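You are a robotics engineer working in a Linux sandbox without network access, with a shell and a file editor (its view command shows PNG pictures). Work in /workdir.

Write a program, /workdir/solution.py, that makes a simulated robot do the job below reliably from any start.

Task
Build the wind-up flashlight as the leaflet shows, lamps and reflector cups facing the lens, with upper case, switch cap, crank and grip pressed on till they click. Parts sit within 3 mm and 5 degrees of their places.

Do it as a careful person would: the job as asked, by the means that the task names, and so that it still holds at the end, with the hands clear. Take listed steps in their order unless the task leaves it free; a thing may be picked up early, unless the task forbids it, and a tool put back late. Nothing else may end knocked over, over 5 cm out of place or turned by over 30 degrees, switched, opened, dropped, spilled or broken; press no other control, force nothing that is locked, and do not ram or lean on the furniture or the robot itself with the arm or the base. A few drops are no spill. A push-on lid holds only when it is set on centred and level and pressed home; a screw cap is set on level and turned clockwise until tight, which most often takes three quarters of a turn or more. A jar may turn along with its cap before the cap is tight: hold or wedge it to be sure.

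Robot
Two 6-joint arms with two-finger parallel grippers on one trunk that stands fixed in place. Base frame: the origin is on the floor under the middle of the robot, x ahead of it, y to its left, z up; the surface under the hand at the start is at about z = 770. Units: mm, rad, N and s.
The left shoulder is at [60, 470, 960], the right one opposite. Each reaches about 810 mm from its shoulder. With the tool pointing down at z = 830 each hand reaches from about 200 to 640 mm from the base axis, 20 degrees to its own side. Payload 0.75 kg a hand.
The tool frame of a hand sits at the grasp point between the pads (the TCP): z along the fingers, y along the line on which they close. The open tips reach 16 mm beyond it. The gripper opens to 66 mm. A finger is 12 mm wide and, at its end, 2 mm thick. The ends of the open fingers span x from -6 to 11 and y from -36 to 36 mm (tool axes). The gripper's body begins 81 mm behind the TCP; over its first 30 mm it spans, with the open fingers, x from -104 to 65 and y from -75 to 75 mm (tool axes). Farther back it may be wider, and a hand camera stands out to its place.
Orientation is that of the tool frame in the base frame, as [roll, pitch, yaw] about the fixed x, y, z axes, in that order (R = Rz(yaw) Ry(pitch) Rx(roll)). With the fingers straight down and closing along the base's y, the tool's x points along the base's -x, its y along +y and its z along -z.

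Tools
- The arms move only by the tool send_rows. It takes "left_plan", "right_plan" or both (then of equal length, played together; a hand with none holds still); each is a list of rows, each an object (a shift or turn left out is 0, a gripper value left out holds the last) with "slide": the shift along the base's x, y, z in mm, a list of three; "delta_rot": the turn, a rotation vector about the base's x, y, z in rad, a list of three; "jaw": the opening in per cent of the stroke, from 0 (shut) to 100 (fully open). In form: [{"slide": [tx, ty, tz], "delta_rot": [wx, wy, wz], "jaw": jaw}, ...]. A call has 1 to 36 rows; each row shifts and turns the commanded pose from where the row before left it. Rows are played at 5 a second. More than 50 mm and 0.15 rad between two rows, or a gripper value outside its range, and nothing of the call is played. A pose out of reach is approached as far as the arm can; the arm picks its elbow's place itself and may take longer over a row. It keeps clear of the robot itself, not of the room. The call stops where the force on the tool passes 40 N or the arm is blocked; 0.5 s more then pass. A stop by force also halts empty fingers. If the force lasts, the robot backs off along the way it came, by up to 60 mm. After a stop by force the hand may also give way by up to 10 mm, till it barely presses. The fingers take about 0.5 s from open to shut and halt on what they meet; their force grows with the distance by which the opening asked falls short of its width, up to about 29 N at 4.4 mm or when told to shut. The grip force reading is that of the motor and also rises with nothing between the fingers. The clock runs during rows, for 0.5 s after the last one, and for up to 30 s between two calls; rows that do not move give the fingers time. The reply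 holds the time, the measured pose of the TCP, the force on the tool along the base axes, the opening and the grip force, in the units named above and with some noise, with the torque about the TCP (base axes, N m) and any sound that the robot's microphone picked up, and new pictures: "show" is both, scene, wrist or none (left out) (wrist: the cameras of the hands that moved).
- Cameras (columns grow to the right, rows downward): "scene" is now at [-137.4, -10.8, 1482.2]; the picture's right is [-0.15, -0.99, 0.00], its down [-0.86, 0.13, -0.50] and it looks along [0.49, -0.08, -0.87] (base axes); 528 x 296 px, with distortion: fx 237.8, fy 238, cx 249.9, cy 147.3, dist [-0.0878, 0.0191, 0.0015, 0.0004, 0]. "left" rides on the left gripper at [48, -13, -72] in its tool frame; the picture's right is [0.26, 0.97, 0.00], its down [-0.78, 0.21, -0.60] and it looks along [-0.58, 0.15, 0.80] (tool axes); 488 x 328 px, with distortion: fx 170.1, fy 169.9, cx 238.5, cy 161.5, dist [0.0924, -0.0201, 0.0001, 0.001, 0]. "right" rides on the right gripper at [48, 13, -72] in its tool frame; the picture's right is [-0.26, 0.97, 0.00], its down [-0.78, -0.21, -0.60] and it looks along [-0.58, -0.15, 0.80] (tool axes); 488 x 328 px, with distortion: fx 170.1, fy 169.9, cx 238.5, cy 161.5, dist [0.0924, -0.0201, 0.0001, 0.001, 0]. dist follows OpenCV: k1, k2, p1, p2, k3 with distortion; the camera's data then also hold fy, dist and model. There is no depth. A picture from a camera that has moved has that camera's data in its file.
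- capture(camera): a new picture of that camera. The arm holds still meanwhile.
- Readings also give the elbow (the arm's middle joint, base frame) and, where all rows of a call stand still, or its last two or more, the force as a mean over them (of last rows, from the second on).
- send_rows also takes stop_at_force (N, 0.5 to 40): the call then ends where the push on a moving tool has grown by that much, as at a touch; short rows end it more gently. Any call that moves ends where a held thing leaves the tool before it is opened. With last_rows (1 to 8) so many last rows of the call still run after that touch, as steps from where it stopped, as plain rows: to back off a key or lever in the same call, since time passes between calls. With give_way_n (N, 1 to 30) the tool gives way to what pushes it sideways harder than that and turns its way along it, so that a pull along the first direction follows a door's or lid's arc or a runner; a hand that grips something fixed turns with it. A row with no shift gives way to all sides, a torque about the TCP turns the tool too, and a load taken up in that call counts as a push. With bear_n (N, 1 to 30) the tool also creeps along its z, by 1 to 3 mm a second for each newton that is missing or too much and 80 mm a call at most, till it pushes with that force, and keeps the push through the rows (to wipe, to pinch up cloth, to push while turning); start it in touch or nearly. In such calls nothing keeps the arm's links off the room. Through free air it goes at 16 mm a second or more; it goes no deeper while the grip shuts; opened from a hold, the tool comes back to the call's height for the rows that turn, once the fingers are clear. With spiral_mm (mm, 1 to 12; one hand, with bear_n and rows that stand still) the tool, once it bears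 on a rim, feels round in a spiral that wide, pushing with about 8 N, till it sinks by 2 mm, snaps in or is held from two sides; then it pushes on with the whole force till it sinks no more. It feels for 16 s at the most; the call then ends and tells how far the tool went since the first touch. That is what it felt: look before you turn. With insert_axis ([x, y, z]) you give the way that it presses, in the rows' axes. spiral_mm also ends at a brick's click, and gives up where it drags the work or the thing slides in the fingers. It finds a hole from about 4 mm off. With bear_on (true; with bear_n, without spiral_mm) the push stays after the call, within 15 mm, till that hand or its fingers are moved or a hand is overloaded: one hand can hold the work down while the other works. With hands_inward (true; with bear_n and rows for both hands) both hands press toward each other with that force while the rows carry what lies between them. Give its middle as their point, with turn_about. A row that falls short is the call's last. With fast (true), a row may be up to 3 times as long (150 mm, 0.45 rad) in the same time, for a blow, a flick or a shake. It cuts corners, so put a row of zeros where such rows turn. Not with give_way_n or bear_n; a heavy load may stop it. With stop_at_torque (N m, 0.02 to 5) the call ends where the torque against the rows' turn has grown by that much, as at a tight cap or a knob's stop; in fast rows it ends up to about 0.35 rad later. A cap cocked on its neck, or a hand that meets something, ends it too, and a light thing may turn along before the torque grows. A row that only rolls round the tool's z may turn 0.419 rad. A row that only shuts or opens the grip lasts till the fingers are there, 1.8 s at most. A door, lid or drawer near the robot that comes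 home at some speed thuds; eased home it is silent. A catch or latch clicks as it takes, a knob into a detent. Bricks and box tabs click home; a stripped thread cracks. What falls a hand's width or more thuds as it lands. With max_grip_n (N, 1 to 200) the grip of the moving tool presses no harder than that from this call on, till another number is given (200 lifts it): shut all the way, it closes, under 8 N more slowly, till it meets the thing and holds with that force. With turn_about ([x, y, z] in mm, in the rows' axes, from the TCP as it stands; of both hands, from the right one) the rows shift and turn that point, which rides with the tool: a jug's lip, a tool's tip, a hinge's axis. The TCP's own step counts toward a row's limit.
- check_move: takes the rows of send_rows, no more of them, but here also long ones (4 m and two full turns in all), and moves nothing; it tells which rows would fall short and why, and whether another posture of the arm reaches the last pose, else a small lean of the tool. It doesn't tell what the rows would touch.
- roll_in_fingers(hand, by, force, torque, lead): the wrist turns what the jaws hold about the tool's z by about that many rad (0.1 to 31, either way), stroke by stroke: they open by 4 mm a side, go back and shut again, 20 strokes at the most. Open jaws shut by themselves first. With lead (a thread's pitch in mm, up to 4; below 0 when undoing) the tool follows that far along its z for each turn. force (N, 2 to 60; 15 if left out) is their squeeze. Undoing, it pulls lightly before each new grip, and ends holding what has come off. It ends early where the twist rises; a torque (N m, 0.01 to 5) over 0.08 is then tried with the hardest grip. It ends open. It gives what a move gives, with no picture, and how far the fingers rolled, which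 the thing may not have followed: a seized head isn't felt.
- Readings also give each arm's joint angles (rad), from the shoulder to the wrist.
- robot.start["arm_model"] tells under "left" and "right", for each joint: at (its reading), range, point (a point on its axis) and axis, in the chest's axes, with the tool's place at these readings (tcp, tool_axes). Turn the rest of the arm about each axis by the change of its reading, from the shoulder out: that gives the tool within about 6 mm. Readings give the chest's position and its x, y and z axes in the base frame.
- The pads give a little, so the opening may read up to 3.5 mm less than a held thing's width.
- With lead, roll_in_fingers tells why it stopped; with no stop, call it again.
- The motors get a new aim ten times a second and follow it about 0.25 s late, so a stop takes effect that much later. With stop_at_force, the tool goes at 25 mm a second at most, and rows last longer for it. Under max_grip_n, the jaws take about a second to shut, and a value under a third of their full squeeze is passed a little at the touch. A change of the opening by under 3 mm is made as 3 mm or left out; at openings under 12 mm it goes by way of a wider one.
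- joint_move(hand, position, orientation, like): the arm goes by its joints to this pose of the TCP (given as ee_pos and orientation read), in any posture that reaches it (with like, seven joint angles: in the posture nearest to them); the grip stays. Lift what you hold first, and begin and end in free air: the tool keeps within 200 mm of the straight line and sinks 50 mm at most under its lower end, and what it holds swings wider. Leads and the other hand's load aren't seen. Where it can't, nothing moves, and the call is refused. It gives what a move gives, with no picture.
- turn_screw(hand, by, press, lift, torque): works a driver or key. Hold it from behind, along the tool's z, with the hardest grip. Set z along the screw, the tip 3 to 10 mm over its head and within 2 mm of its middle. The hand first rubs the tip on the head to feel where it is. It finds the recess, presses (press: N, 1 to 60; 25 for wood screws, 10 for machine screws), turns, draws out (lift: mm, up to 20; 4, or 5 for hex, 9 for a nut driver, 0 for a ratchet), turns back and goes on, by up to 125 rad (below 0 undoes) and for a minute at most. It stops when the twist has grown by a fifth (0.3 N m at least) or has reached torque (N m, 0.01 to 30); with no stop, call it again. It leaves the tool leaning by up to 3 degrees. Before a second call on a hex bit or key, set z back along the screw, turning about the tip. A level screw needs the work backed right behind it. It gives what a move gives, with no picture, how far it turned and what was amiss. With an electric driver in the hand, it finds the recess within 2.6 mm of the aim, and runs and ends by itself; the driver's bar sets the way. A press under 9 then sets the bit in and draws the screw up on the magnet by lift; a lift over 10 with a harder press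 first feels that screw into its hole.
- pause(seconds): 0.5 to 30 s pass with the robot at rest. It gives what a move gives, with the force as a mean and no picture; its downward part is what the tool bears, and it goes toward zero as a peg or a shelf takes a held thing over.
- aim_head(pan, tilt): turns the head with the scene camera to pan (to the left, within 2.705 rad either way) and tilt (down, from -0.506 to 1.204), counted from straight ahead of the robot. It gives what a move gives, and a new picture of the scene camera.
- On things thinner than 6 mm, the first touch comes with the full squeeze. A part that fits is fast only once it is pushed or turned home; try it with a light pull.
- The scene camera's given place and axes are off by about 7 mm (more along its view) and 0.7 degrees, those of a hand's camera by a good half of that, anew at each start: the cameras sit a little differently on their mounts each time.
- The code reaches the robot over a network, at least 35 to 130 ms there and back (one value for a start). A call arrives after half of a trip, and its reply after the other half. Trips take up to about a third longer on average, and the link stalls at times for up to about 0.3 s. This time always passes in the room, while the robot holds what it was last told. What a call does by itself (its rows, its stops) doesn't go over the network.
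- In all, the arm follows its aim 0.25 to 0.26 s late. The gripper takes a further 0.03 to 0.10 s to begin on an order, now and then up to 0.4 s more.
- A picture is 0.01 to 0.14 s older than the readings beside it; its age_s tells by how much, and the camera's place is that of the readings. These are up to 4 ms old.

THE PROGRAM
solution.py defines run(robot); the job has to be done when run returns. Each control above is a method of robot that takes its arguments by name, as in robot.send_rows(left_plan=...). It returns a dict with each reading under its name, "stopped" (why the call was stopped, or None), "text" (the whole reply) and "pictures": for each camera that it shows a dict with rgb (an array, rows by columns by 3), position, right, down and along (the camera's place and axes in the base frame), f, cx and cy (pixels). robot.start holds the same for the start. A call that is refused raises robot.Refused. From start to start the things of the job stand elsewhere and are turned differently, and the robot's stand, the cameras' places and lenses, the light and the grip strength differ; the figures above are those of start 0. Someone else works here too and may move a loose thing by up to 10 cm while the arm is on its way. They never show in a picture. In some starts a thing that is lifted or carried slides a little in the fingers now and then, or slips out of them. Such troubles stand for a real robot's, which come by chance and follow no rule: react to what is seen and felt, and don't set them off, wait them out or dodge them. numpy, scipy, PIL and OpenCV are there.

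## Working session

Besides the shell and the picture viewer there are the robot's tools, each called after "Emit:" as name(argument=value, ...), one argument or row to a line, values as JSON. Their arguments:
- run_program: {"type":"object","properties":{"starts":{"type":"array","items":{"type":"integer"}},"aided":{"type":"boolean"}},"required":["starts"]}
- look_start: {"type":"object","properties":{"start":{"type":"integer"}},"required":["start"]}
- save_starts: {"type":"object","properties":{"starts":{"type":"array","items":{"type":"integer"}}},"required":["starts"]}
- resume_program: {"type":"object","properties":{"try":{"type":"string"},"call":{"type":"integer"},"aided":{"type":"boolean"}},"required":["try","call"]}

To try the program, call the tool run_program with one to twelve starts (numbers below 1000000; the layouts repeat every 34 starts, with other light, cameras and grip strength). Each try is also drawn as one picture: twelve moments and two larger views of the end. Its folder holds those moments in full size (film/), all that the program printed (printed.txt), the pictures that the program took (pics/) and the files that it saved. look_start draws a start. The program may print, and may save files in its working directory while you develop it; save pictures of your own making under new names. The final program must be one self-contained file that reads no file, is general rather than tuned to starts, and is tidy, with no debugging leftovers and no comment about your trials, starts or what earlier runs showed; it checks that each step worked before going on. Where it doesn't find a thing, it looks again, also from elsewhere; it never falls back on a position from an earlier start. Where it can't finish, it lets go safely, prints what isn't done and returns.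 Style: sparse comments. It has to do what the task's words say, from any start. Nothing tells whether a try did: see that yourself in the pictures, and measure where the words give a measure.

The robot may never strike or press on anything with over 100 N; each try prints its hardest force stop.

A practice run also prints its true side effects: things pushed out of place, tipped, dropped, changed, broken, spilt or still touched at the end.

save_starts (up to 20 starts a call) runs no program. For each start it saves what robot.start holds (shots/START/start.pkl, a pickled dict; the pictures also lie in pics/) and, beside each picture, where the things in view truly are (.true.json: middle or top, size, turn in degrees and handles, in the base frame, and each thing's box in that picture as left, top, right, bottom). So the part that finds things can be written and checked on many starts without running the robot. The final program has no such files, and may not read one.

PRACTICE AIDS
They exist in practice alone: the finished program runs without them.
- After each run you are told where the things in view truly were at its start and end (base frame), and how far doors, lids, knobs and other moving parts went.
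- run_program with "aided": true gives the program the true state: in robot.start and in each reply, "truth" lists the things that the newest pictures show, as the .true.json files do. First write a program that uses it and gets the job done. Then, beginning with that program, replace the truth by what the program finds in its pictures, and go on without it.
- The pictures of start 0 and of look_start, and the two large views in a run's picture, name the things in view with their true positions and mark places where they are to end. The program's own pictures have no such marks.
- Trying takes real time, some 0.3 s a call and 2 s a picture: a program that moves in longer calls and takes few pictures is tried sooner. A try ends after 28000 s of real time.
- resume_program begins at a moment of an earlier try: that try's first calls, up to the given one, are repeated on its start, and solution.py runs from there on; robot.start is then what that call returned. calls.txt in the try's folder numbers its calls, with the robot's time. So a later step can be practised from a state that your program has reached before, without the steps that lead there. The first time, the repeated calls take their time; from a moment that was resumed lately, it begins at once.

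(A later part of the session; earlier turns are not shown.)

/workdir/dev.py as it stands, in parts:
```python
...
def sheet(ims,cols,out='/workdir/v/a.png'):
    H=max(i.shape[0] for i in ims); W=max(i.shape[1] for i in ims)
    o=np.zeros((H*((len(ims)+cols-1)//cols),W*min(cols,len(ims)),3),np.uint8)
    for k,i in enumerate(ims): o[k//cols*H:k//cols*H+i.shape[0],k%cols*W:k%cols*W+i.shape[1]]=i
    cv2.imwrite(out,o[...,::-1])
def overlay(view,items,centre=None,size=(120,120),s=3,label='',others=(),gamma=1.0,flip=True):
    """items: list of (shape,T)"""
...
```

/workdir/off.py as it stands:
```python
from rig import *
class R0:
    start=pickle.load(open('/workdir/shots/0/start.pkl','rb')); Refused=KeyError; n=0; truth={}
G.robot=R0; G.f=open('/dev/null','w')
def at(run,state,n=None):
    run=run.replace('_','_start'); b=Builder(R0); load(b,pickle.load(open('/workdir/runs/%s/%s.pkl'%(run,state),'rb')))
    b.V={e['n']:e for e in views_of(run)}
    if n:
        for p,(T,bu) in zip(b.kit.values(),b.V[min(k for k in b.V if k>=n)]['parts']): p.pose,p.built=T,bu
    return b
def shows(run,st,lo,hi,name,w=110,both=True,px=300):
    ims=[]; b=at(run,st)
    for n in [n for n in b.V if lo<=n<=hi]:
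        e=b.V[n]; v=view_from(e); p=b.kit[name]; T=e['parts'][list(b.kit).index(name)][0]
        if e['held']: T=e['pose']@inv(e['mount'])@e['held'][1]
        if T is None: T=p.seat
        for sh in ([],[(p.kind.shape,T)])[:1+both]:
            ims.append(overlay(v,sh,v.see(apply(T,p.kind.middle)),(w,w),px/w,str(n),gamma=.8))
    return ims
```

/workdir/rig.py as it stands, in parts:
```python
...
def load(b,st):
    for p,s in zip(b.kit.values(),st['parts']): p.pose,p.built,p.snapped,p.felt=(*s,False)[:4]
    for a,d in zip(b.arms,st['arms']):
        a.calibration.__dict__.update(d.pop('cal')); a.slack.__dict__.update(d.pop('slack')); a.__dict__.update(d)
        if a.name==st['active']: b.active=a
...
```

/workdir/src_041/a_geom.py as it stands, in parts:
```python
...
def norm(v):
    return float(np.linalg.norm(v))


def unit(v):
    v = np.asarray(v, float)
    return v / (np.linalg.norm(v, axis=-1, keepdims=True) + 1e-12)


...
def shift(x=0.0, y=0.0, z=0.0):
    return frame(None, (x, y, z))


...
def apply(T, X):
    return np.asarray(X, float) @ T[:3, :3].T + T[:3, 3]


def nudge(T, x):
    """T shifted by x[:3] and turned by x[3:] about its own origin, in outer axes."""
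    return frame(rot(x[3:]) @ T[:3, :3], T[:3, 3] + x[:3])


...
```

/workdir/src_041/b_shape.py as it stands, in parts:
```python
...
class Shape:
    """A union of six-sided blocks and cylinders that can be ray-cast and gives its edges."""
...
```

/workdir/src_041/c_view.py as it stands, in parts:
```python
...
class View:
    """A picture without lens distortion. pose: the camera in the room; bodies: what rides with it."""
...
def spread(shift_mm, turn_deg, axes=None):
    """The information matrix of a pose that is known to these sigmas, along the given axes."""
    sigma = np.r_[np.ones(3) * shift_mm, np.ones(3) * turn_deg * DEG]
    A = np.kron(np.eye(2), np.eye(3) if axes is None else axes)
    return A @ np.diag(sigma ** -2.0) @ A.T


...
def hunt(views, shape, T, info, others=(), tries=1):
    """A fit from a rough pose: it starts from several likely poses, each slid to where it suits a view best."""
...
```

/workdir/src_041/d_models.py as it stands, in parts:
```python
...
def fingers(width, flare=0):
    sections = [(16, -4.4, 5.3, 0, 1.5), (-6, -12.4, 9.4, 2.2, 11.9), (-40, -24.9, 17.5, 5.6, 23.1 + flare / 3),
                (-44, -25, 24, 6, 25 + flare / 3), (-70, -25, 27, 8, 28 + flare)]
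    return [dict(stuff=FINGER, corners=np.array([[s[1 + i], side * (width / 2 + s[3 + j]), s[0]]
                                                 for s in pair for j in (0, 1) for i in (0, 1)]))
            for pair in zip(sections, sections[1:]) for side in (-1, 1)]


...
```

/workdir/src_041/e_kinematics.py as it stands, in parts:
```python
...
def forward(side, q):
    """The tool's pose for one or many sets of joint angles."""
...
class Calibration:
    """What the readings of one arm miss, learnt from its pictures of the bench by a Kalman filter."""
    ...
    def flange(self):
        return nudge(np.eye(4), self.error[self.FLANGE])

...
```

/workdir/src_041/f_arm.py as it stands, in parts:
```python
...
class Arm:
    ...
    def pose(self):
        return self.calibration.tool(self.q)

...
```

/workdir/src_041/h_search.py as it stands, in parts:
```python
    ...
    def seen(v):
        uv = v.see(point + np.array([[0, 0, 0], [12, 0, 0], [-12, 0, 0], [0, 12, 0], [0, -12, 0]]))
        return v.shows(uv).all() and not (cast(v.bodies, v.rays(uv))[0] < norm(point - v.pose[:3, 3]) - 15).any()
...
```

View /workdir/v/a.png

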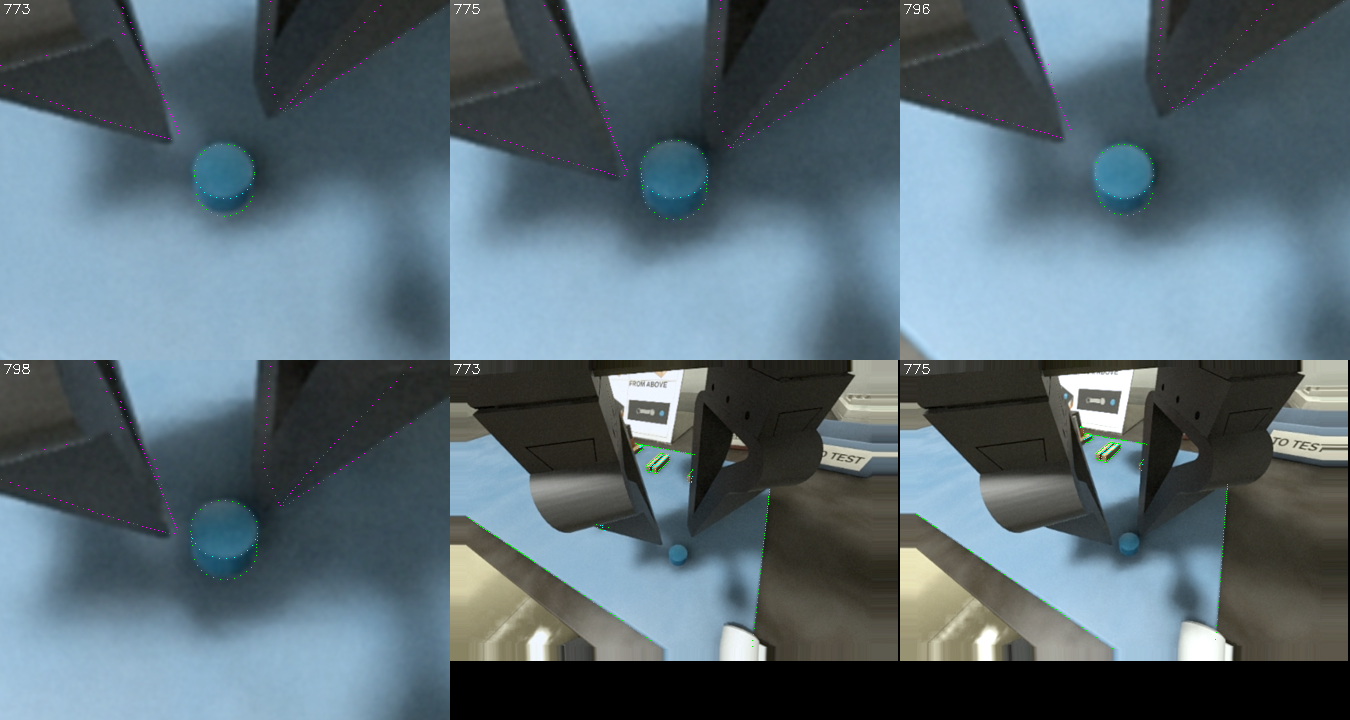

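```bash
cd /workdir; for d in runs/039_start* runs/041_start*; do echo -n "${d#runs/} "; grep "~ find_fingers" $d/log.txt | awk '{printf "%s (%s)  ",$5,$6}'; echo; done; sed -n 1,292p src/c_view.py
```

```text
039_start70 0.54 (-5.7,-1.5,2.4,-0.1,-0.4,0.3)  0.47 (0.0,1.8,2.3,-0.1,-0.1,0.2)  
039_start71 0.50 (-1.1,4.5,0.4,0.1,-0.2,0.1)  0.51 (-1.1,-1.8,3.5,-0.1,0.0,-0.0)  
039_start75 0.56 (1.3,-3.1,0.7,-0.2,0.0,-0.0)  0.53 (2.2,-0.8,-1.5,-0.2,0.1,-0.2)  
039_start76 0.52 (-1.3,-2.2,1.2,-0.0,-0.1,0.1)  0.52 (-1.0,4.1,-0.1,-0.0,-0.3,-0.4)  
039_start77 0.55 (-3.1,3.7,2.6,-0.0,0.1,0.4)  0.49 (5.5,1.1,2.0,-0.0,-0.0,-0.1)  
039_start82 0.52 (4.4,2.0,-4.3,-0.2,0.0,0.0)  0.47 (-1.4,-1.7,5.7,0.0,0.1,0.1)  
039_start83 0.54 (-1.5,1.3,6.8,-0.1,-0.0,0.3)  0.51 (1.5,-0.9,-7.1,0.0,0.1,-0.2)  
039_start87 0.55 (-2.5,-3.6,0.5,0.0,-0.1,0.1)  0.52 (1.2,-0.5,6.4,-0.4,0.0,0.2)  
039_start89 0.56 (0.3,1.7,-0.6,0.0,-0.2,0.3)  0.52 (-0.2,-1.3,4.2,0.0,0.2,-0.0)  
039_start97 0.54 (-0.4,-1.2,-3.1,0.2,-0.1,0.3)  0.48 (-1.1,-2.3,3.5,0.0,-0.2,0.0)  
041_start103 0.53 (-1.7,0.3,1.5,0.1,-0.1,-0.0)  0.52 (-2.8,-4.2,3.2,0.1,0.0,-0.1)  
041_start106 0.52 (-1.3,-1.2,-3.4,0.1,0.1,0.3)  0.52 (3.1,4.4,0.3,-0.1,-0.1,0.2)  
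041_start107 0.55 (0.3,-0.6,2.3,-0.2,0.1,-0.0)  0.51 (6.5,3.4,-2.9,0.1,-0.1,-0.2)  
041_start108 0.50 (-2.8,3.7,-3.3,0.2,-0.2,0.1)  0.51 (1.5,-1.9,-5.2,0.2,-0.2,-0.4)  
041_start112 0.54 (-0.5,2.2,2.1,0.1,-0.2,-0.3)  0.51 (0.3,-0.5,-4.5,0.2,-0.3,-0.2)  
041_start113 0.55 (3.1,-6.3,-4.0,0.1,0.2,0.5)  0.40 (-3.1,-3.7,4.9,0.2,0.0,-0.5)  
041_start115 0.56 (2.1,-3.0,-1.9,0.3,0.0,-0.0)  0.52 (6.2,-1.0,-0.9,0.4,0.1,-0.4)  
041_start118 0.54 (-1.4,0.7,4.3,0.2,0.0,0.0)  0.52 (4.1,-1.3,-1.6,0.0,-0.1,-0.1)  
041_start119 0.53 (3.4,-0.2,-1.6,-0.1,-0.1,-0.0)  0.37 (-0.5,3.2,-5.4,0.0,-0.1,0.4)  
041_start120 0.50 (-1.8,0.9,3.6,0.1,-0.3,0.1)  0.54 (-0.6,-4.7,6.9,0.1,-0.3,-0.2)  
# ---------------------------------------------------------------- pictures and model fitting

# For each stuff: its two log colour ratios, their spread, and its range of log brightness against the mat's.
LOOKS = {TABLE: (0.07, -0.14, 0.06, -2.2, -0.1), MAT: (-0.22, 0.14, 0.055, -1.4, 0.3), WOOD: (0.2, -0.43, 0.08, -1.5, 0.5),
         ORANGE: (0.58, -0.85, 0.13, -1.5, 0.5), STEEL: (-0.03, 0.0, 0.16, -2.0, 0.7), BRASS: (0.18, -0.65, 0.15, -1.7, 0.5),
         GREEN: (-0.56, -0.48, 0.12, -1.8, 0.3), WHITE: (0.02, -0.08, 0.08, -0.7, 0.8), YELLOW: (0.1, -0.95, 0.15, -1.2, 0.6),
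         RED: (0.92, -0.15, 0.12, -1.5, 0.4), CYAN: (-0.7, 0.2, 0.1, -1.3, 0.6), BLACK: (0.0, -0.03, 0.06, -2.6, 0.0),
         GREY: (0.01, -0.04, 0.06, -1.0, 0.7), GLASS: (-0.1, 0.02, 0.12, -0.9, 0.5), HOLE: (0.0, 0.0, 0.3, -3.0, 0.3),
         FINGER: (0.03, -0.09, 0.07, -2.6, -0.5), MIRROR: (-0.08, 0.0, 0.3, -2.5, 0.8)}
MAT_TONE = np.array([5.15, *LOOKS[MAT][:2]])


def tone(rgb):
    """Log brightness and two log colour ratios; shadows change only the first."""
    rgb = np.asarray(rgb, np.float32) + 12
    v = np.log(rgb)
    return np.stack([np.log((rgb[..., 0] + rgb[..., 1] + rgb[..., 2]) / 3), v[..., 0] - v[..., 1], v[..., 2] - v[..., 1]], -1)


def likeness(tones, stuff):
    """From 0 to 1: how well tones suit a stuff, in any shade and somewhat paler or deeper."""
    u, v, width, dark, bright = LOOKS[stuff]
    light = tones[..., 0] - float(MAT_TONE[0])
    depth = np.clip((tones[..., 1] * u + tones[..., 2] * v) / (u * u + v * v + 1e-6), 0.6, 1.35)
    off = ((tones[..., 1] - depth * u) ** 2 + (tones[..., 2] - depth * v) ** 2) / width ** 2
    return np.exp(-0.5 * (off + ((light - np.clip(light, dark, bright)) / 0.2) ** 2))


def white_balance(picture):
    """Gains that bring the blue mat, which must be in the picture, to its usual colour."""
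    tones = tone(cv2.blur(np.asarray(picture['rgb']), (3, 3)))
    blue = tones[(tones[..., 2] - tones[..., 1] > 0.16) & (tones[..., 1] < -0.08) & (tones[..., 2] > -0.08)]
    if len(blue) < 500:
        return None
    lit = blue[blue[:, 0] >= np.median(blue[:, 0])]
    off = MAT_TONE - np.median(lit, 0)
    return np.exp(1.08 * (np.array([off[1], 0, off[2]]) + off[0] - (off[1] + off[2]) / 3))


class View:
    """A picture without lens distortion. pose: the camera in the room; bodies: what rides with it."""
    ZOOM = 2
    maps = {}

    def __init__(self, picture, gains=1.0):
        rgb = np.asarray(picture['rgb'], np.uint8)
        self.h, self.w = rgb.shape[:2]
        self.f = float(picture['f'])
        self.c = np.array([picture['cx'], picture['cy']]) - 0.5
        key = (self.f, *self.c, self.h, self.w)
        if key not in self.maps:
            K = np.array([[self.f, 0, self.c[0]], [0, picture.get('fy', self.f), self.c[1]], [0, 0, 1]])
            ideal = np.array([[self.f, 0, self.c[0]], [0, self.f, self.c[1]], [0, 0, 1 / self.ZOOM]]) * self.ZOOM
            mx, my = cv2.initUndistortRectifyMap(K, np.array(picture.get('dist', np.zeros(5)), float), None, ideal,
                                                 (self.w * self.ZOOM, self.h * self.ZOOM), cv2.CV_32FC1)
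            inside = (mx > 1) & (mx < self.w - 2) & (my > 1) & (my < self.h - 2)
            self.maps[key] = mx, my, inside[::self.ZOOM, ::self.ZOOM]
        mx, my, self.inside = self.maps[key]
        self.fine = cv2.remap(rgb, mx, my, cv2.INTER_CUBIC, borderMode=cv2.BORDER_REPLICATE)
        self.gains = np.float32(gains)
        self.tones = tone(self.fine[::self.ZOOM, ::self.ZOOM] * self.gains)
        self.likenesses, self.slopes = {}, None
        axes = Rotation.from_matrix(np.array([picture[k] for k in ('right', 'down', 'along')]).T).as_matrix()
        self.pose = frame(axes, picture['position'])
        self.bodies = []

    def pixel(self, P):
        return P[..., :2] / np.maximum(P[..., 2:], 1e-3) * self.f + self.c

    def see(self, X):
        return self.pixel(apply(inv(self.pose), X))

    def rays(self, uv):
        uv = np.asarray(uv, float)
        return np.concatenate([(uv - self.c) / self.f, np.ones(uv.shape[:-1] + (1,))], -1)

    def on_plane(self, uv, z):
        d = self.rays(uv) @ self.pose[:3, :3].T
        return self.pose[:3, 3] + d * (z - self.pose[2, 3]) / np.minimum(d[..., 2:], -1e-3)

    def shows(self, uv):
        i = np.clip(np.rint(uv), 0, [self.w - 1, self.h - 1]).astype(int)
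        return self.inside[i[..., 1], i[..., 0]] & (np.abs(i - uv).max(-1) < 1)

    def sample(self, uv):
        m = (np.asarray(uv) * self.ZOOM).astype(np.float32)
        return cv2.remap(self.fine, m, None, cv2.INTER_LINEAR, borderMode=cv2.BORDER_REPLICATE) * self.gains

    def like(self, stuff):
        if stuff not in self.likenesses:
            tones = cv2.GaussianBlur(self.tones, (3, 3), 0.6)
            glare = np.clip((self.fine[::self.ZOOM, ::self.ZOOM, :2].min(-1) - 215.0) / 30, 0, 0.9) * (stuff in (YELLOW, WHITE))
            self.likenesses[stuff] = np.maximum(likeness(tones, stuff), glare).astype(np.float16)
        return self.likenesses[stuff]

    def suits(self, stuff, uv):
        """The likeness at pixels uv, each row of them to its own stuff."""
        x, y = (np.clip(np.rint(uv[..., k]), 0, n - 1).astype(int) for k, n in enumerate((self.w, self.h)))
        result = np.ones(x.shape, np.float32)
        for s in set(stuff) - {VOID}:
            result[stuff == s] = self.like(s)[y[stuff == s], x[stuff == s]]
        return result


class Outline:
    """The edge points of a shape at pose T that a view shows, with the stuff on their two sides."""

    def __init__(self, view, shape, T, others=()):
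        to_cam = inv(view.pose)
        C = to_cam @ T
        X, tangent = shape.edges(inv(C)[:3, 3])
        P = apply(C, X)
        index = np.flatnonzero((P[:, 2] > 20) & view.shows(view.pixel(P)))
        P, tangent = P[index], tangent[index] @ C[:3, :3].T
        uv = view.pixel(P)
        run = tangent[:, :2] - P[:, :2] / P[:, 2:] * tangent[:, 2:]
        normal = unit(run) @ [[0, 1], [-1, 0]]
        bodies = [(shape, C)] + [(s, to_cam @ S) for s, S in others] + view.bodies
        sides = np.array([-0.12, 0.12])[:, None, None] * normal + uv
        depth, facing, stuff, owner = (a.reshape((2, len(uv)) + a.shape[1:])
                                       for a in cast(bodies, view.rays(sides.reshape(-1, 2))))
        on = (np.abs(depth - P[:, 2]) < 0.018 * P[:, 2]) & (owner == 0)
        step = np.abs(depth[0] - depth[1]) > 0.02 * P[:, 2]
        real = (stuff[0] != stuff[1]) | step | ((facing[0] * facing[1]).sum(-1) < 0.7)
        keep = on.any(0) & real & (depth.min(0) > 0.982 * P[:, 2]) & (np.linalg.norm(run, axis=1) > 0.25)
        flip = ~on[0]
        normal[flip] *= -1
        stuff = np.where(flip, stuff[::-1], stuff)
        self.view = view
        self.index, self.uv, self.normal = index[keep], uv[keep], normal[keep]
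        self.X = X[self.index]
        self.inner, self.outer = stuff[:, keep]
        self.border = self.inner != self.outer
        self.length = (np.linalg.norm(run, axis=1) * view.f / P[:, 2])[keep]
        if view.bodies and len(self.uv):
            near = self.uv + np.array([-2.0, 2.0])[:, None, None] * self.normal
            depth, _, stuff, _ = cast(view.bodies, view.rays(near.reshape(-1, 2)))
            hidden = (stuff == FINGER).reshape(2, -1) & (depth.reshape(2, -1) < P[keep, 2] + 3)
            self.only(~hidden.any(0) | (self.inner == FINGER))

    def only(self, keep):
        for k in ('index', 'uv', 'normal', 'X', 'inner', 'outer', 'border', 'length'):
            setattr(self, k, getattr(self, k)[keep])
        return self

    def agreement(self, uv):
        """How well the colours beside places uv (a row for each point) suit the point's two sides."""
        out = 1.5 * self.normal[:, None]
        inner, outer = self.view.suits(self.inner, uv - out), self.view.suits(self.outer, uv + out)
        return (0.2 + 0.8 * inner) * (0.35 + 0.65 * outer)

    def search(self, uv, reach):
        """Where the picture's edges lie along the normals from uv: offsets, and strengths from 0 to 1."""
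        t = np.arange(-reach - 2, reach + 2.01, 0.5)
        line = uv[:, None] + t[:, None] * self.normal[:, None]
        aside = (self.normal @ [[0, 1], [-1, 0]])[:, None] * 0.9
        rgb = sum(self.view.sample(line + s * aside) for s in (-1, 0, 1)) / 3
        change = tone(rgb)
        change = change[:, 3:] - change[:, :-3]
        colour = np.where(self.border, 2.5, 1.0)[:, None]
        power = np.sqrt(change[..., 0] ** 2 + colour ** 2 * (change[..., 1:] ** 2).sum(-1))
        sharp = np.linalg.norm(rgb[:, 3:] - rgb[:, :-3], axis=-1)
        t = (t[3:] + t[:-3])[1:-1] / 2
        mid = sharp[:, 1:-1]
        peak = (mid >= sharp[:, :-2]) & (mid > sharp[:, 2:])
        power = np.maximum(power[:, 1:-1], np.maximum(power[:, 2:], power[:, :-2]))
        strength = np.where(peak, power ** 2 / (power ** 2 + 0.15 ** 2), 0)
        strength = strength * self.agreement(uv[:, None] + t[:, None] * self.normal[:, None])
        merit = strength * np.sqrt(power) * np.exp(-0.5 * (t / (0.6 * reach + 0.3)) ** 2)
        k = merit.argmax(1)
        i = np.arange(len(k))
        a, b, c = sharp[i, k], sharp[i, k + 1], sharp[i, k + 2]
        return t[k] + 0.25 * np.clip((c - a) / (2 * b - a - c + 1e-6), -1, 1), strength[i, k]


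def spread(shift_mm, turn_deg, axes=None):
    """The information matrix of a pose that is known to these sigmas, along the given axes."""
    sigma = np.r_[np.ones(3) * shift_mm, np.ones(3) * turn_deg * DEG]
    A = np.kron(np.eye(2), np.eye(3) if axes is None else axes)
    return A @ np.diag(sigma ** -2.0) @ A.T


def about(info, point):
    """Information on a pose about a point, told about an origin from which the point lies so."""
    lever = np.eye(6)
    lever[:3, 3:] = np.cross(np.eye(3), point).T
    return lever.T @ info @ lever


def edge_rows(outline, T):
    """Pixel places of an outline's points for the pose T, and their change along the normals with a nudge."""
    view = outline.view
    W = apply(T, outline.X)
    P = apply(inv(view.pose), W)
    n = outline.normal
    g = np.c_[n, -(n * P[:, :2]).sum(1) / P[:, 2]] * view.f / P[:, 2:] @ view.pose[:3, :3].T
    return view.pixel(P), np.c_[g, np.cross(W - T[:3, 3], g)]


class Fit:
    """Refines the pose of a shape so that its edges lie on those in the views, where bright things bloom a little.

    score: the share of the edges that are found; support: the same, but high only if they are found on all sides."""

    def __init__(self, views, shape, T, info, others=(), reaches=(5, 3, 2, 1.5), prior=None):
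        prior = T if prior is None else prior
        self.info, self.score, self.support, self.count = info, 0.0, 0.0, 0
        drawn, outlines = None, []
        for reach in reaches:
            if drawn is None or norm(gap(T, drawn) * [1, 1, 1, 25, 25, 25]) > 1.0:
                drawn = T
                outlines = [o for o in (Outline(v, shape, T, others) for v in views) if len(o.uv) > 3]
            if not outlines:
                break
            rows, offsets, strengths = [], [], []
            for o in outlines:
                uv, J = edge_rows(o, T)
                offset, strength = o.search(uv, reach)
                rows.append(J)
                offsets.append(offset)
                strengths.append(strength)
            J, offset, strength = np.vstack(rows), np.concatenate(offsets), np.concatenate(strengths)
            worth = np.concatenate([np.where(o.border, 1.0, 0.4) * np.minimum(o.length, 1.5) for o in outlines])
            J = np.c_[J, np.concatenate([o.border for o in outlines])]
            known = block_diag(info, 0.4 ** -2)
            x, away = np.zeros(7), np.r_[gap(T, prior), 0]
            for width in np.array([1.0, 0.6, 0.4, 0.3, 0.25]) * reach:
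                w = 0.3 * worth * strength / (1 + ((offset - J @ x) / width) ** 2) ** 2 / (0.35 + 0.25 * reach) ** 2
                H = known + J.T @ (w[:, None] * J)
                x = np.linalg.solve(H, J.T @ (w * offset) - known @ away)
            self.info = H[:6, :6] - np.outer(H[6, :6], H[6, :6]) / H[6, 6]
            T = nudge(T, x[:6])
            self.hits = strength * np.exp(-0.5 * ((offset - J @ x) / 0.6) ** 2)
            self.count, self.score = float(worth.sum()), float(worth @ self.hits / worth.sum())
        if self.count and outlines:
            sides = np.concatenate([8 * k + 4 * ((o.outer == HOLE) | (o.inner == HOLE)) + (o.normal > 0) @ [1, 2]
                                    for k, o in enumerate(outlines)])
            weight = np.bincount(sides, worth)
            rates = (np.bincount(sides, worth * self.hits) + 0.5 * self.score + 1e-6) / (weight + 0.5)
            self.support = float(np.exp(np.average(np.log(rates), weights=np.sqrt(weight))))
        self.T, self.outlines = T, outlines


def slide(outline, radius, step=1.5, count=1):
    """The best shifts of an outline across its picture, as (score, shift in pixels)."""
    view = outline.view
    if view.slopes is None:
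        t = cv2.GaussianBlur(view.tones, (0, 0), 0.8) * np.float32([1, 2.5, 2.5])
        gx, gy = (cv2.Sobel(t, -1, 1 - k, k, scale=0.25) for k in (0, 1))
        xx, xy, yy = ((a * b).sum(-1) for a, b in ((gx, gx), (gx, gy), (gy, gy)))
        turns = [(np.float32(np.cos(a)), np.float32(np.sin(a))) for a in np.arange(8) * np.pi / 8]
        power = np.sqrt(np.abs([xx * c * c + 2 * xy * c * s + yy * s * s for c, s in turns]))
        power = np.maximum(power - 0.5 * np.roll(power, 4, 0), 0)
        view.slopes = (power / (power + 0.15) * view.inside).astype(np.float16)
    outline = copy(outline).only(np.linspace(0, len(outline.uv) - 1, min(len(outline.uv), 150)).astype(int))
    bins = np.rint(np.arctan2(outline.normal[:, 1], outline.normal[:, 0]) * 8 / np.pi).astype(int) % 8
    t = np.arange(-radius, radius + 0.01, step)
    uv = (outline.uv[:, None] + np.stack(np.meshgrid(t, t), -1).reshape(-1, 2)).astype(np.float32)
    x, y = (np.clip(np.rint(uv[..., k]), 0, n - 1).astype(int) for k, n in enumerate((view.w, view.h)))
    worth = np.where(outline.border, 1.0, 0.3)
    score = (worth / worth.sum()) @ (view.slopes[bins[:, None], y, x] * outline.agreement(uv))
    score = score.reshape(len(t), len(t)).astype(np.float32)
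    peaks = np.argwhere(score >= cv2.dilate(score, np.ones((3, 3))))
    best = sorted(peaks, key=lambda p: -score[p[0], p[1]])[:count]
    return [(float(score[i, j]), np.array([t[j], t[i]])) for i, j in best]


def hunt(views, shape, T, info, others=(), tries=1):
    """A fit from a rough pose: it starts from several likely poses, each slid to where it suits a view best."""
    doubt = inv(info)
    draws = np.random.default_rng(0).multivariate_normal(np.zeros(6), doubt, tries)
    draws[0] = 0
    starts = []
    for k, x in enumerate(draws):
        S = nudge(T, x)
        outline = Outline(views[k % len(views)], shape, S, others)
        if len(outline.uv) < 8:
            continue
        middle = apply(S, outline.X.mean(0))
        to_cam = inv(outline.view.pose)
        P = apply(to_cam, middle)
        H = np.c_[np.eye(2), -P[:2] / P[2]] * outline.view.f / P[2] @ to_cam[:3, :3]
        H = H @ np.c_[np.eye(3), np.cross(np.eye(3), middle - S[:3, 3]).T]
        blur = H @ doubt @ H.T
        radius = np.clip(3 * np.sqrt(np.linalg.eigvalsh(blur)[-1]), 3, 60)
        centre = -H @ x
        outline.uv = outline.uv + centre
        score, d = slide(outline, radius, max(1.5, radius / 16))[0]
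        starts.append((score, nudge(S, doubt @ H.T @ np.linalg.solve(blur, d + centre))))
    starts = [S for _, S in sorted(starts, key=lambda s: -s[0])[:(tries + 3) // 4]] or [T]
    fits = [Fit(views, shape, S, info, others, (6, 4, 3, 2, 1.5), T) for S in starts]
    return max(fits, key=lambda f: f.score)
```

```bash
cd /workdir; cat > t61.py <<'E'
from off import *
import glob
out={}
for d in sorted(glob.glob('runs/039_start*')+glob.glob('runs/041_start*')+glob.glob('runs/035_start*')):
    f=open(d+'/views.pkl','rb'); E={}
    while True:
        e=pickle.load(f)
        if e['n']>43: break
        E.setdefault((e['arm'],e['n']),[]).append(e)
    for arm,side in (('left',-1),('right',1)):
        n=min(k[1] for k in E if k[0]==arm); es=[]; seen=set()
        for e in E[arm,n]:
            key=tuple(e['shot'][1])
            if key not in seen: seen.add(key); es.append(e)
        out[d[5:],arm]=dict(side=side,shots=[(e['shot'],e['png']) for e in es],mount=es[0]['mount'],gains=es[0]['gains'])
pickle.dump(out,open('fingers.pkl','wb')); print(len(out),[len(o['shots']) for o in out.values()])
E
python t61.py
cat > t62.py <<'E'
from off import *
D=pickle.load(open('fingers.pkl','rb'))
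def meanview(o):
    pics=[{**s[0],'rgb':cv2.imdecode(p,1)} for s,p in o['shots']]; q=[s[1] for s,p in o['shots']]
    given=[inv(forward(o['side'],a))@View(p).pose for p,a in zip(pics,q)]
    v=View({**pics[0],'rgb':np.mean([p['rgb'] for p in pics],0)},o['gains'])
    v.pose=inv(Calibration(o['side']).flange())@nudge(given[0],np.mean([gap(T,given[0]) for T in given],0))
    return v,pics
if __name__=='__main__':
    ims=[]; sh=Shape(fingers(65.9)[:4])
    for k in (('041_start113','right'),('041_start119','right'),('041_start120','right')):
        o=D[k]; v,_=meanview(o); T=v.pose@inv(o['mount'])
        R=np.random.default_rng(0); t=time.time()
        fits=sorted((Fit([v],sh,shift(*R.normal(size=3)*4),spread(3.5,.5),(),(8,6,4,3,2,1.5),I4) for _ in range(40)),key=lambda f:-f.score)
        print(k,gap(T,I4)*U,time.time()-t)
        for f in fits[:12:2]: print('   %.2f'%f.score,gap(f.T,I4)*U)
        for S in T,fits[0].T: ims.append(overlay(v,[(sh,S)],v.c,(488,328),1.4,k[0],gamma=.7))
    sheet(ims,2)
E
python t62.py
```

```text
Traceback (most recent call last):
  File "/workdir/t61.py", line 11, in <module>
    n=min(k[1] for k in E if k[0]==arm); es=[]; seen=set()
ValueError: min() iterable argument is empty
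Traceback (most recent call last):
  File "/workdir/t62.py", line 2, in <module>
    D=pickle.load(open('fingers.pkl','rb'))
                  ~~~~^^^^^^^^^^^^^^^^^^^^
FileNotFoundError: [Errno 2] No such file or directory: 'fingers.pkl'
```

View /workdir/v/a.png

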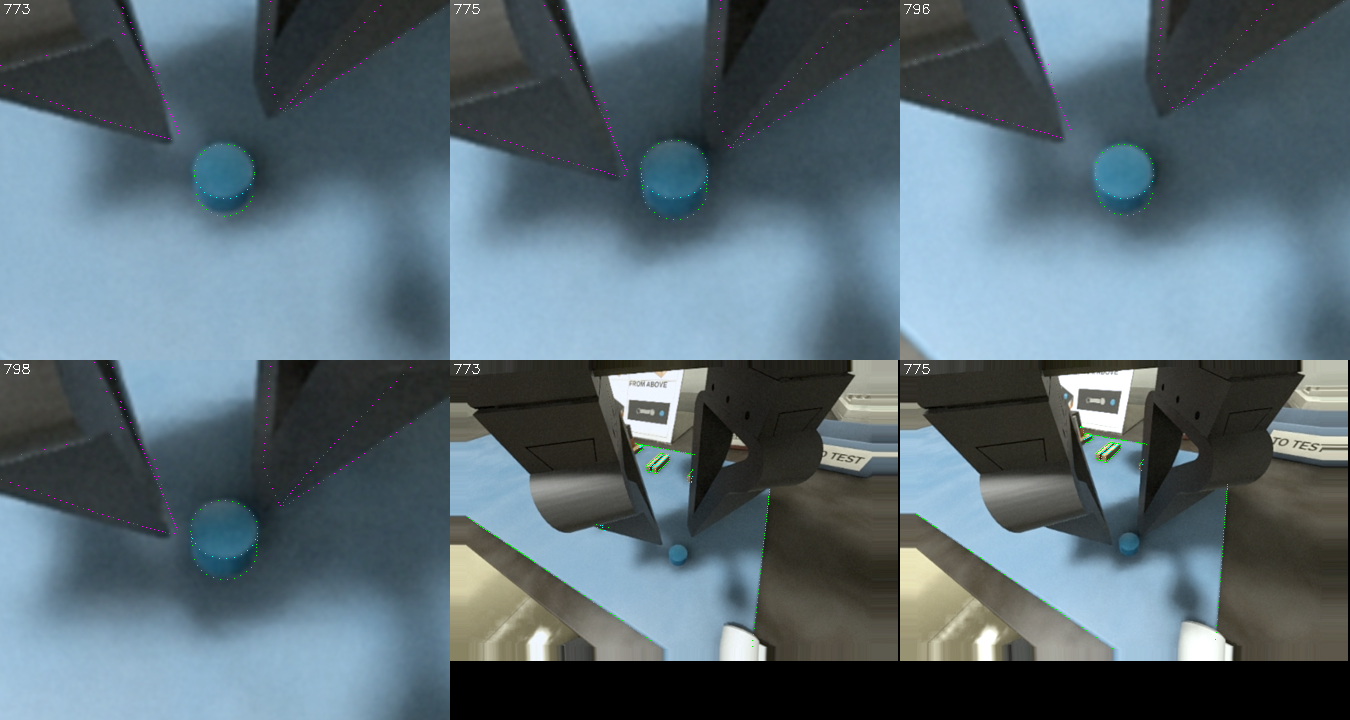

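```bash
cd /workdir; sed -i "s/if e\['n'\]>43: break/if e['n']>70: break/" t61.py; python t61.py && python t62.py
```

```text
60 [9, 9, 9, 9, 9, 9, 9, 9, 9, 9, 9, 9, 9, 9, 9, 9, 9, 9, 9, 9, 9, 9, 9, 9, 9, 9, 9, 9, 9, 9, 9, 9, 9, 9, 9, 9, 9, 9, 9, 9, 9, 9, 9, 9, 9, 9, 9, 9, 9, 9, 9, 9, 9, 9, 9, 9, 9, 9, 9, 9]
('041_start113', 'right') [-3.13 -3.66  4.93  0.22  0.01 -0.55] 0.5983273983001709
   0.40 [-3.14 -3.66  4.93  0.23  0.01 -0.55]
   0.40 [-3.15 -3.61  4.87  0.15 -0.01 -0.56]
   0.38 [-0.84 -4.59 -1.66  0.19 -0.1  -1.08]
   0.36 [-0.96 -4.26  0.72  0.18 -0.04 -0.11]
   0.34 [-3.2   0.59  2.87 -0.14 -0.07  0.42]
   0.34 [-3.21  0.59  2.84 -0.17 -0.11  0.39]
('041_start119', 'right') [-0.51  3.19 -5.4   0.02 -0.14  0.39] 0.571213960647583
   0.36 [-1.39  3.75 -3.01 -0.12 -0.23  0.59]
   0.32 [-2.56  4.37  0.16 -0.25 -0.27  0.81]
   0.31 [-0.07  0.03 -5.7   0.37 -0.02 -0.71]
   0.28 [-2.18 -1.6  -3.58 -0.04 -0.09  0.01]
   0.27 [-4.64 -4.05  1.77  0.02 -0.08  0.02]
   0.27 [ 3.04  1.87 -1.92 -0.11 -0.11  0.04]
('041_start120', 'right') [-0.6  -4.74  6.94  0.11 -0.32 -0.17] 0.6631650924682617
   0.54 [-0.6  -4.74  6.96  0.1  -0.32 -0.17]
   0.52 [-0.37 -4.66  5.73  0.04 -0.37 -0.23]
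   0.43 [ 1.44 -1.69  0.69  0.01 -0.14  0.64]
   0.42 [ 1.3  -1.8   1.34 -0.09 -0.16  0.58]
   0.41 [ 1.8  -1.49 -0.88 -0.16 -0.1   0.55]
   0.40 [ 1.16 -1.99  1.97 -0.17 -0.1   0.51]
```

View /workdir/v/a.png

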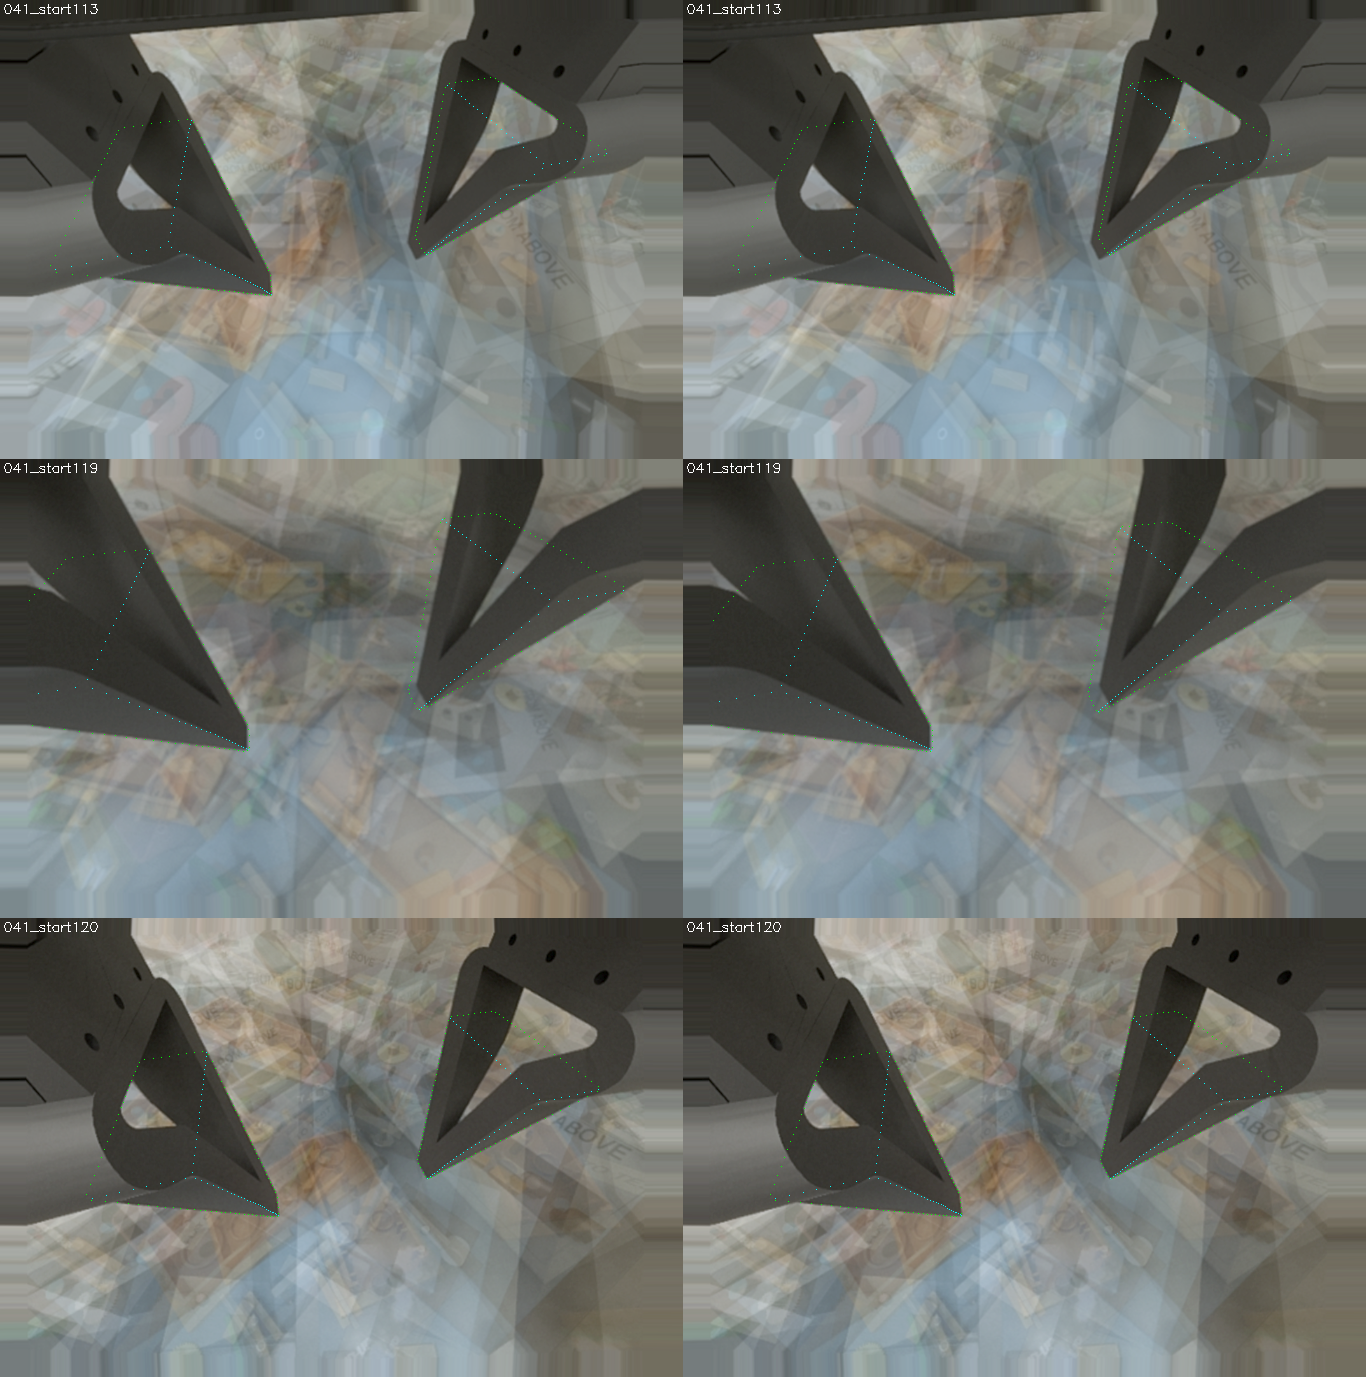

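```bash
cd /workdir; cat > t63.py <<'E'
from t62 import *
sh=Shape(fingers(65.9)[:4]); A=[]
for k,o in D.items():
    v,_=meanview(o); T=v.pose@inv(o['mount']); t=time.time()
    old=Fit([v],sh,T,spread(3.5,.5),(),(2,1.5),I4)
    ray=unit(PAD-v.pose[:3,3])
    new=max((hunt([v],sh,shift(*ray*d),spread(4,.5),tries=12) for d in range(-18,19,3)),key=lambda f:f.score)
    t=time.time()-t
    d=apply(new.T,PAD)-apply(T,PAD); A.append(np.r_[apply(new.T,PAD)-PAD,(apply(new.T,PAD)-PAD)@ray])
    if norm(d)>0.4 or new.score<0.48: print(k,'old %.2f new %.2f'%(old.score,new.score),gap(new.T,I4)*U,'tip change',d,'%.1fs'%t,'f',v.f)
A=np.array(A); print(A.mean(0),A.std(0),np.abs(A).max(0))
E
python t63.py
```

```text
('035_start34', 'left') old 0.44 new 0.44 [ 2.6   0.05 -1.62  0.24 -0.2  -0.02] tip change [ 0. -0.  0.] 2.1s f 170.1
('035_start34', 'right') old 0.51 new 0.51 [-4.12 -0.87  6.36 -0.13 -0.08  0.43] tip change [-0.24 -0.08  1.14] 2.2s f 170.1
('035_start41', 'left') old 0.50 new 0.51 [-0.13 -2.87  4.51  0.3   0.08 -0.13] tip change [ 0.16 -0.01 -0.88] 2.1s f 170.1
('035_start46', 'left') old 0.55 new 0.55 [-0.75 -2.11  4.32  0.05  0.29  0.18] tip change [-0.01  0.02  0.57] 2.0s f 170.1
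('035_start46', 'right') old 0.49 new 0.50 [-0.4  -1.62  2.81 -0.12 -0.39  0.04] tip change [ 0.24  0.1  -0.82] 2.1s f 170.1
('035_start49', 'left') old 0.46 new 0.46 [ 2.84 -3.9  -2.89 -0.2  -0.04  0.36] tip change [ 0.17 -0.   -0.97] 2.2s f 170.1
('035_start49', 'right') old 0.40 new 0.44 [-7.18 -3.35  6.58 -0.12 -0.19  0.19] tip change [-0.48 -0.05  1.97] 2.3s f 170.1
('035_start55', 'left') old 0.53 new 0.55 [ 4.39  0.57 -3.07  0.21  0.16 -0.09] tip change [ 0.17 -0.08 -0.87] 2.4s f 170.1
('035_start55', 'right') old 0.43 new 0.44 [-1.72  1.47  6.09 -0.02 -0.12 -0.27] tip change [-0.09 -0.02  0.64] 2.4s f 170.1
('035_start58', 'right') old 0.52 new 0.52 [-2.45  0.67  4.1   0.1  -0.05 -0.41] tip change [-0.08 -0.02  0.4 ] 2.2s f 170.1
('035_start64', 'right') old 0.50 new 0.52 [-5.54 -4.04  5.36 -0.24 -0.26  0.05] tip change [-0.04  0.02  0.55] 2.2s f 170.1
('035_start66', 'right') old 0.50 new 0.51 [ 2.49  5.16 -2.25 -0.19 -0.01  0.08] tip change [ 0.16  0.05 -0.48] 2.1s f 170.1
('039_start70', 'right') old 0.47 new 0.47 [ 0.22  1.86  1.55 -0.16 -0.12  0.12] tip change [ 0.17  0.07 -0.76] 2.2s f 170.1
('039_start75', 'right') old 0.53 new 0.54 [ 2.31 -0.7  -2.16 -0.27 -0.04 -0.28] tip change [ 0.12  0.09 -0.66] 2.4s f 170.1
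('039_start77', 'right') old 0.49 new 0.50 [ 5.74  1.2   0.99 -0.04  0.   -0.08] tip change [ 0.24  0.07 -1.01] 2.5s f 170.1
('039_start82', 'left') old 0.52 new 0.59 [ 4.82  1.89 -6.21 -0.2  -0.04  0.09] tip change [ 0.39 -0.12 -1.87] 2.5s f 170.1
('039_start82', 'right') old 0.47 new 0.48 [-1.74 -1.8   7.67  0.04  0.14  0.17] tip change [-0.29 -0.08  1.97] 2.5s f 170.1
('039_start83', 'left') old 0.54 new 0.54 [-1.74  1.33  8.09 -0.15 -0.04  0.21] tip change [-0.26  0.09  1.26] 2.4s f 170.1
('039_start83', 'right') old 0.51 new 0.53 [ 1.77 -0.87 -8.52 -0.07  0.07 -0.32] tip change [ 0.27  0.08 -1.45] 2.4s f 170.1
('039_start89', 'left') old 0.56 new 0.56 [ 0.46  1.6  -1.24  0.05 -0.19  0.29] tip change [ 0.16 -0.06 -0.61] 2.2s f 170.1
('039_start89', 'right') old 0.52 new 0.52 [-0.24 -1.26  4.82 -0.    0.26 -0.02] tip change [-0.08 -0.01  0.6 ] 2.2s f 170.1
('039_start97', 'left') old 0.53 new 0.54 [-0.25 -1.28 -3.44  0.25 -0.08  0.3 ] tip change [ 0.11 -0.04 -0.39] 2.1s f 170.1
('041_start106', 'left') old 0.52 new 0.53 [-1.32 -1.22 -2.94  0.1   0.14  0.29] tip change [-0.03  0.02  0.44] 2.3s f 170.1
('041_start106', 'right') old 0.52 new 0.53 [ 3.25  4.46 -0.18 -0.19 -0.18  0.22] tip change [ 0.1   0.03 -0.51] 2.2s f 170.1
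('041_start107', 'right') old 0.51 new 0.54 [ 6.92  3.35 -5.13 -0.04 -0.22 -0.35] tip change [ 0.35  0.04 -2.26] 2.1s f 170.1
('041_start108', 'right') old 0.51 new 0.53 [ 1.74 -1.79 -6.08  0.06 -0.26 -0.5 ] tip change [ 0.19  0.09 -0.87] 2.1s f 170.1
('041_start112', 'right') old 0.51 new 0.53 [ 0.55 -0.43 -5.49  0.22 -0.33 -0.27] tip change [ 0.22  0.07 -0.94] 2.1s f 170.1
('041_start113', 'left') old 0.56 new 0.58 [ 3.29 -6.3  -4.87  0.23  0.11  0.54] tip change [ 0.15 -0.02 -0.9 ] 2.0s f 170.1
('041_start113', 'right') old 0.40 new 0.52 [-5.81 -2.38 12.23  0.14 -0.11  0.14] tip change [-2.71  1.31  7.3 ] 2.1s f 170.1
('041_start115', 'right') old 0.51 new 0.52 [ 6.41 -0.88 -2.08  0.3   0.15 -0.48] tip change [ 0.26  0.11 -1.17] 2.1s f 170.1
('041_start118', 'left') old 0.54 new 0.54 [-1.47  0.69  4.98  0.09  0.04 -0.05] tip change [-0.09  0.04  0.66] 2.1s f 170.1
('041_start119', 'right') old 0.37 new 0.55 [  1.57   1.89 -11.04  -0.17  -0.12  -0.34] tip change [ 2.09 -1.25 -5.64] 2.1s f 170.1
('041_start120', 'left') old 0.49 new 0.51 [-2.26  0.98  5.92  0.07 -0.15 -0.02] tip change [-0.41  0.11  2.29] 2.1s f 170.1
[ 0.09 -0.32  0.68  0.57] [3.12 2.59 4.43 4.98] [ 7.23  6.36 12.23 13.75]
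```

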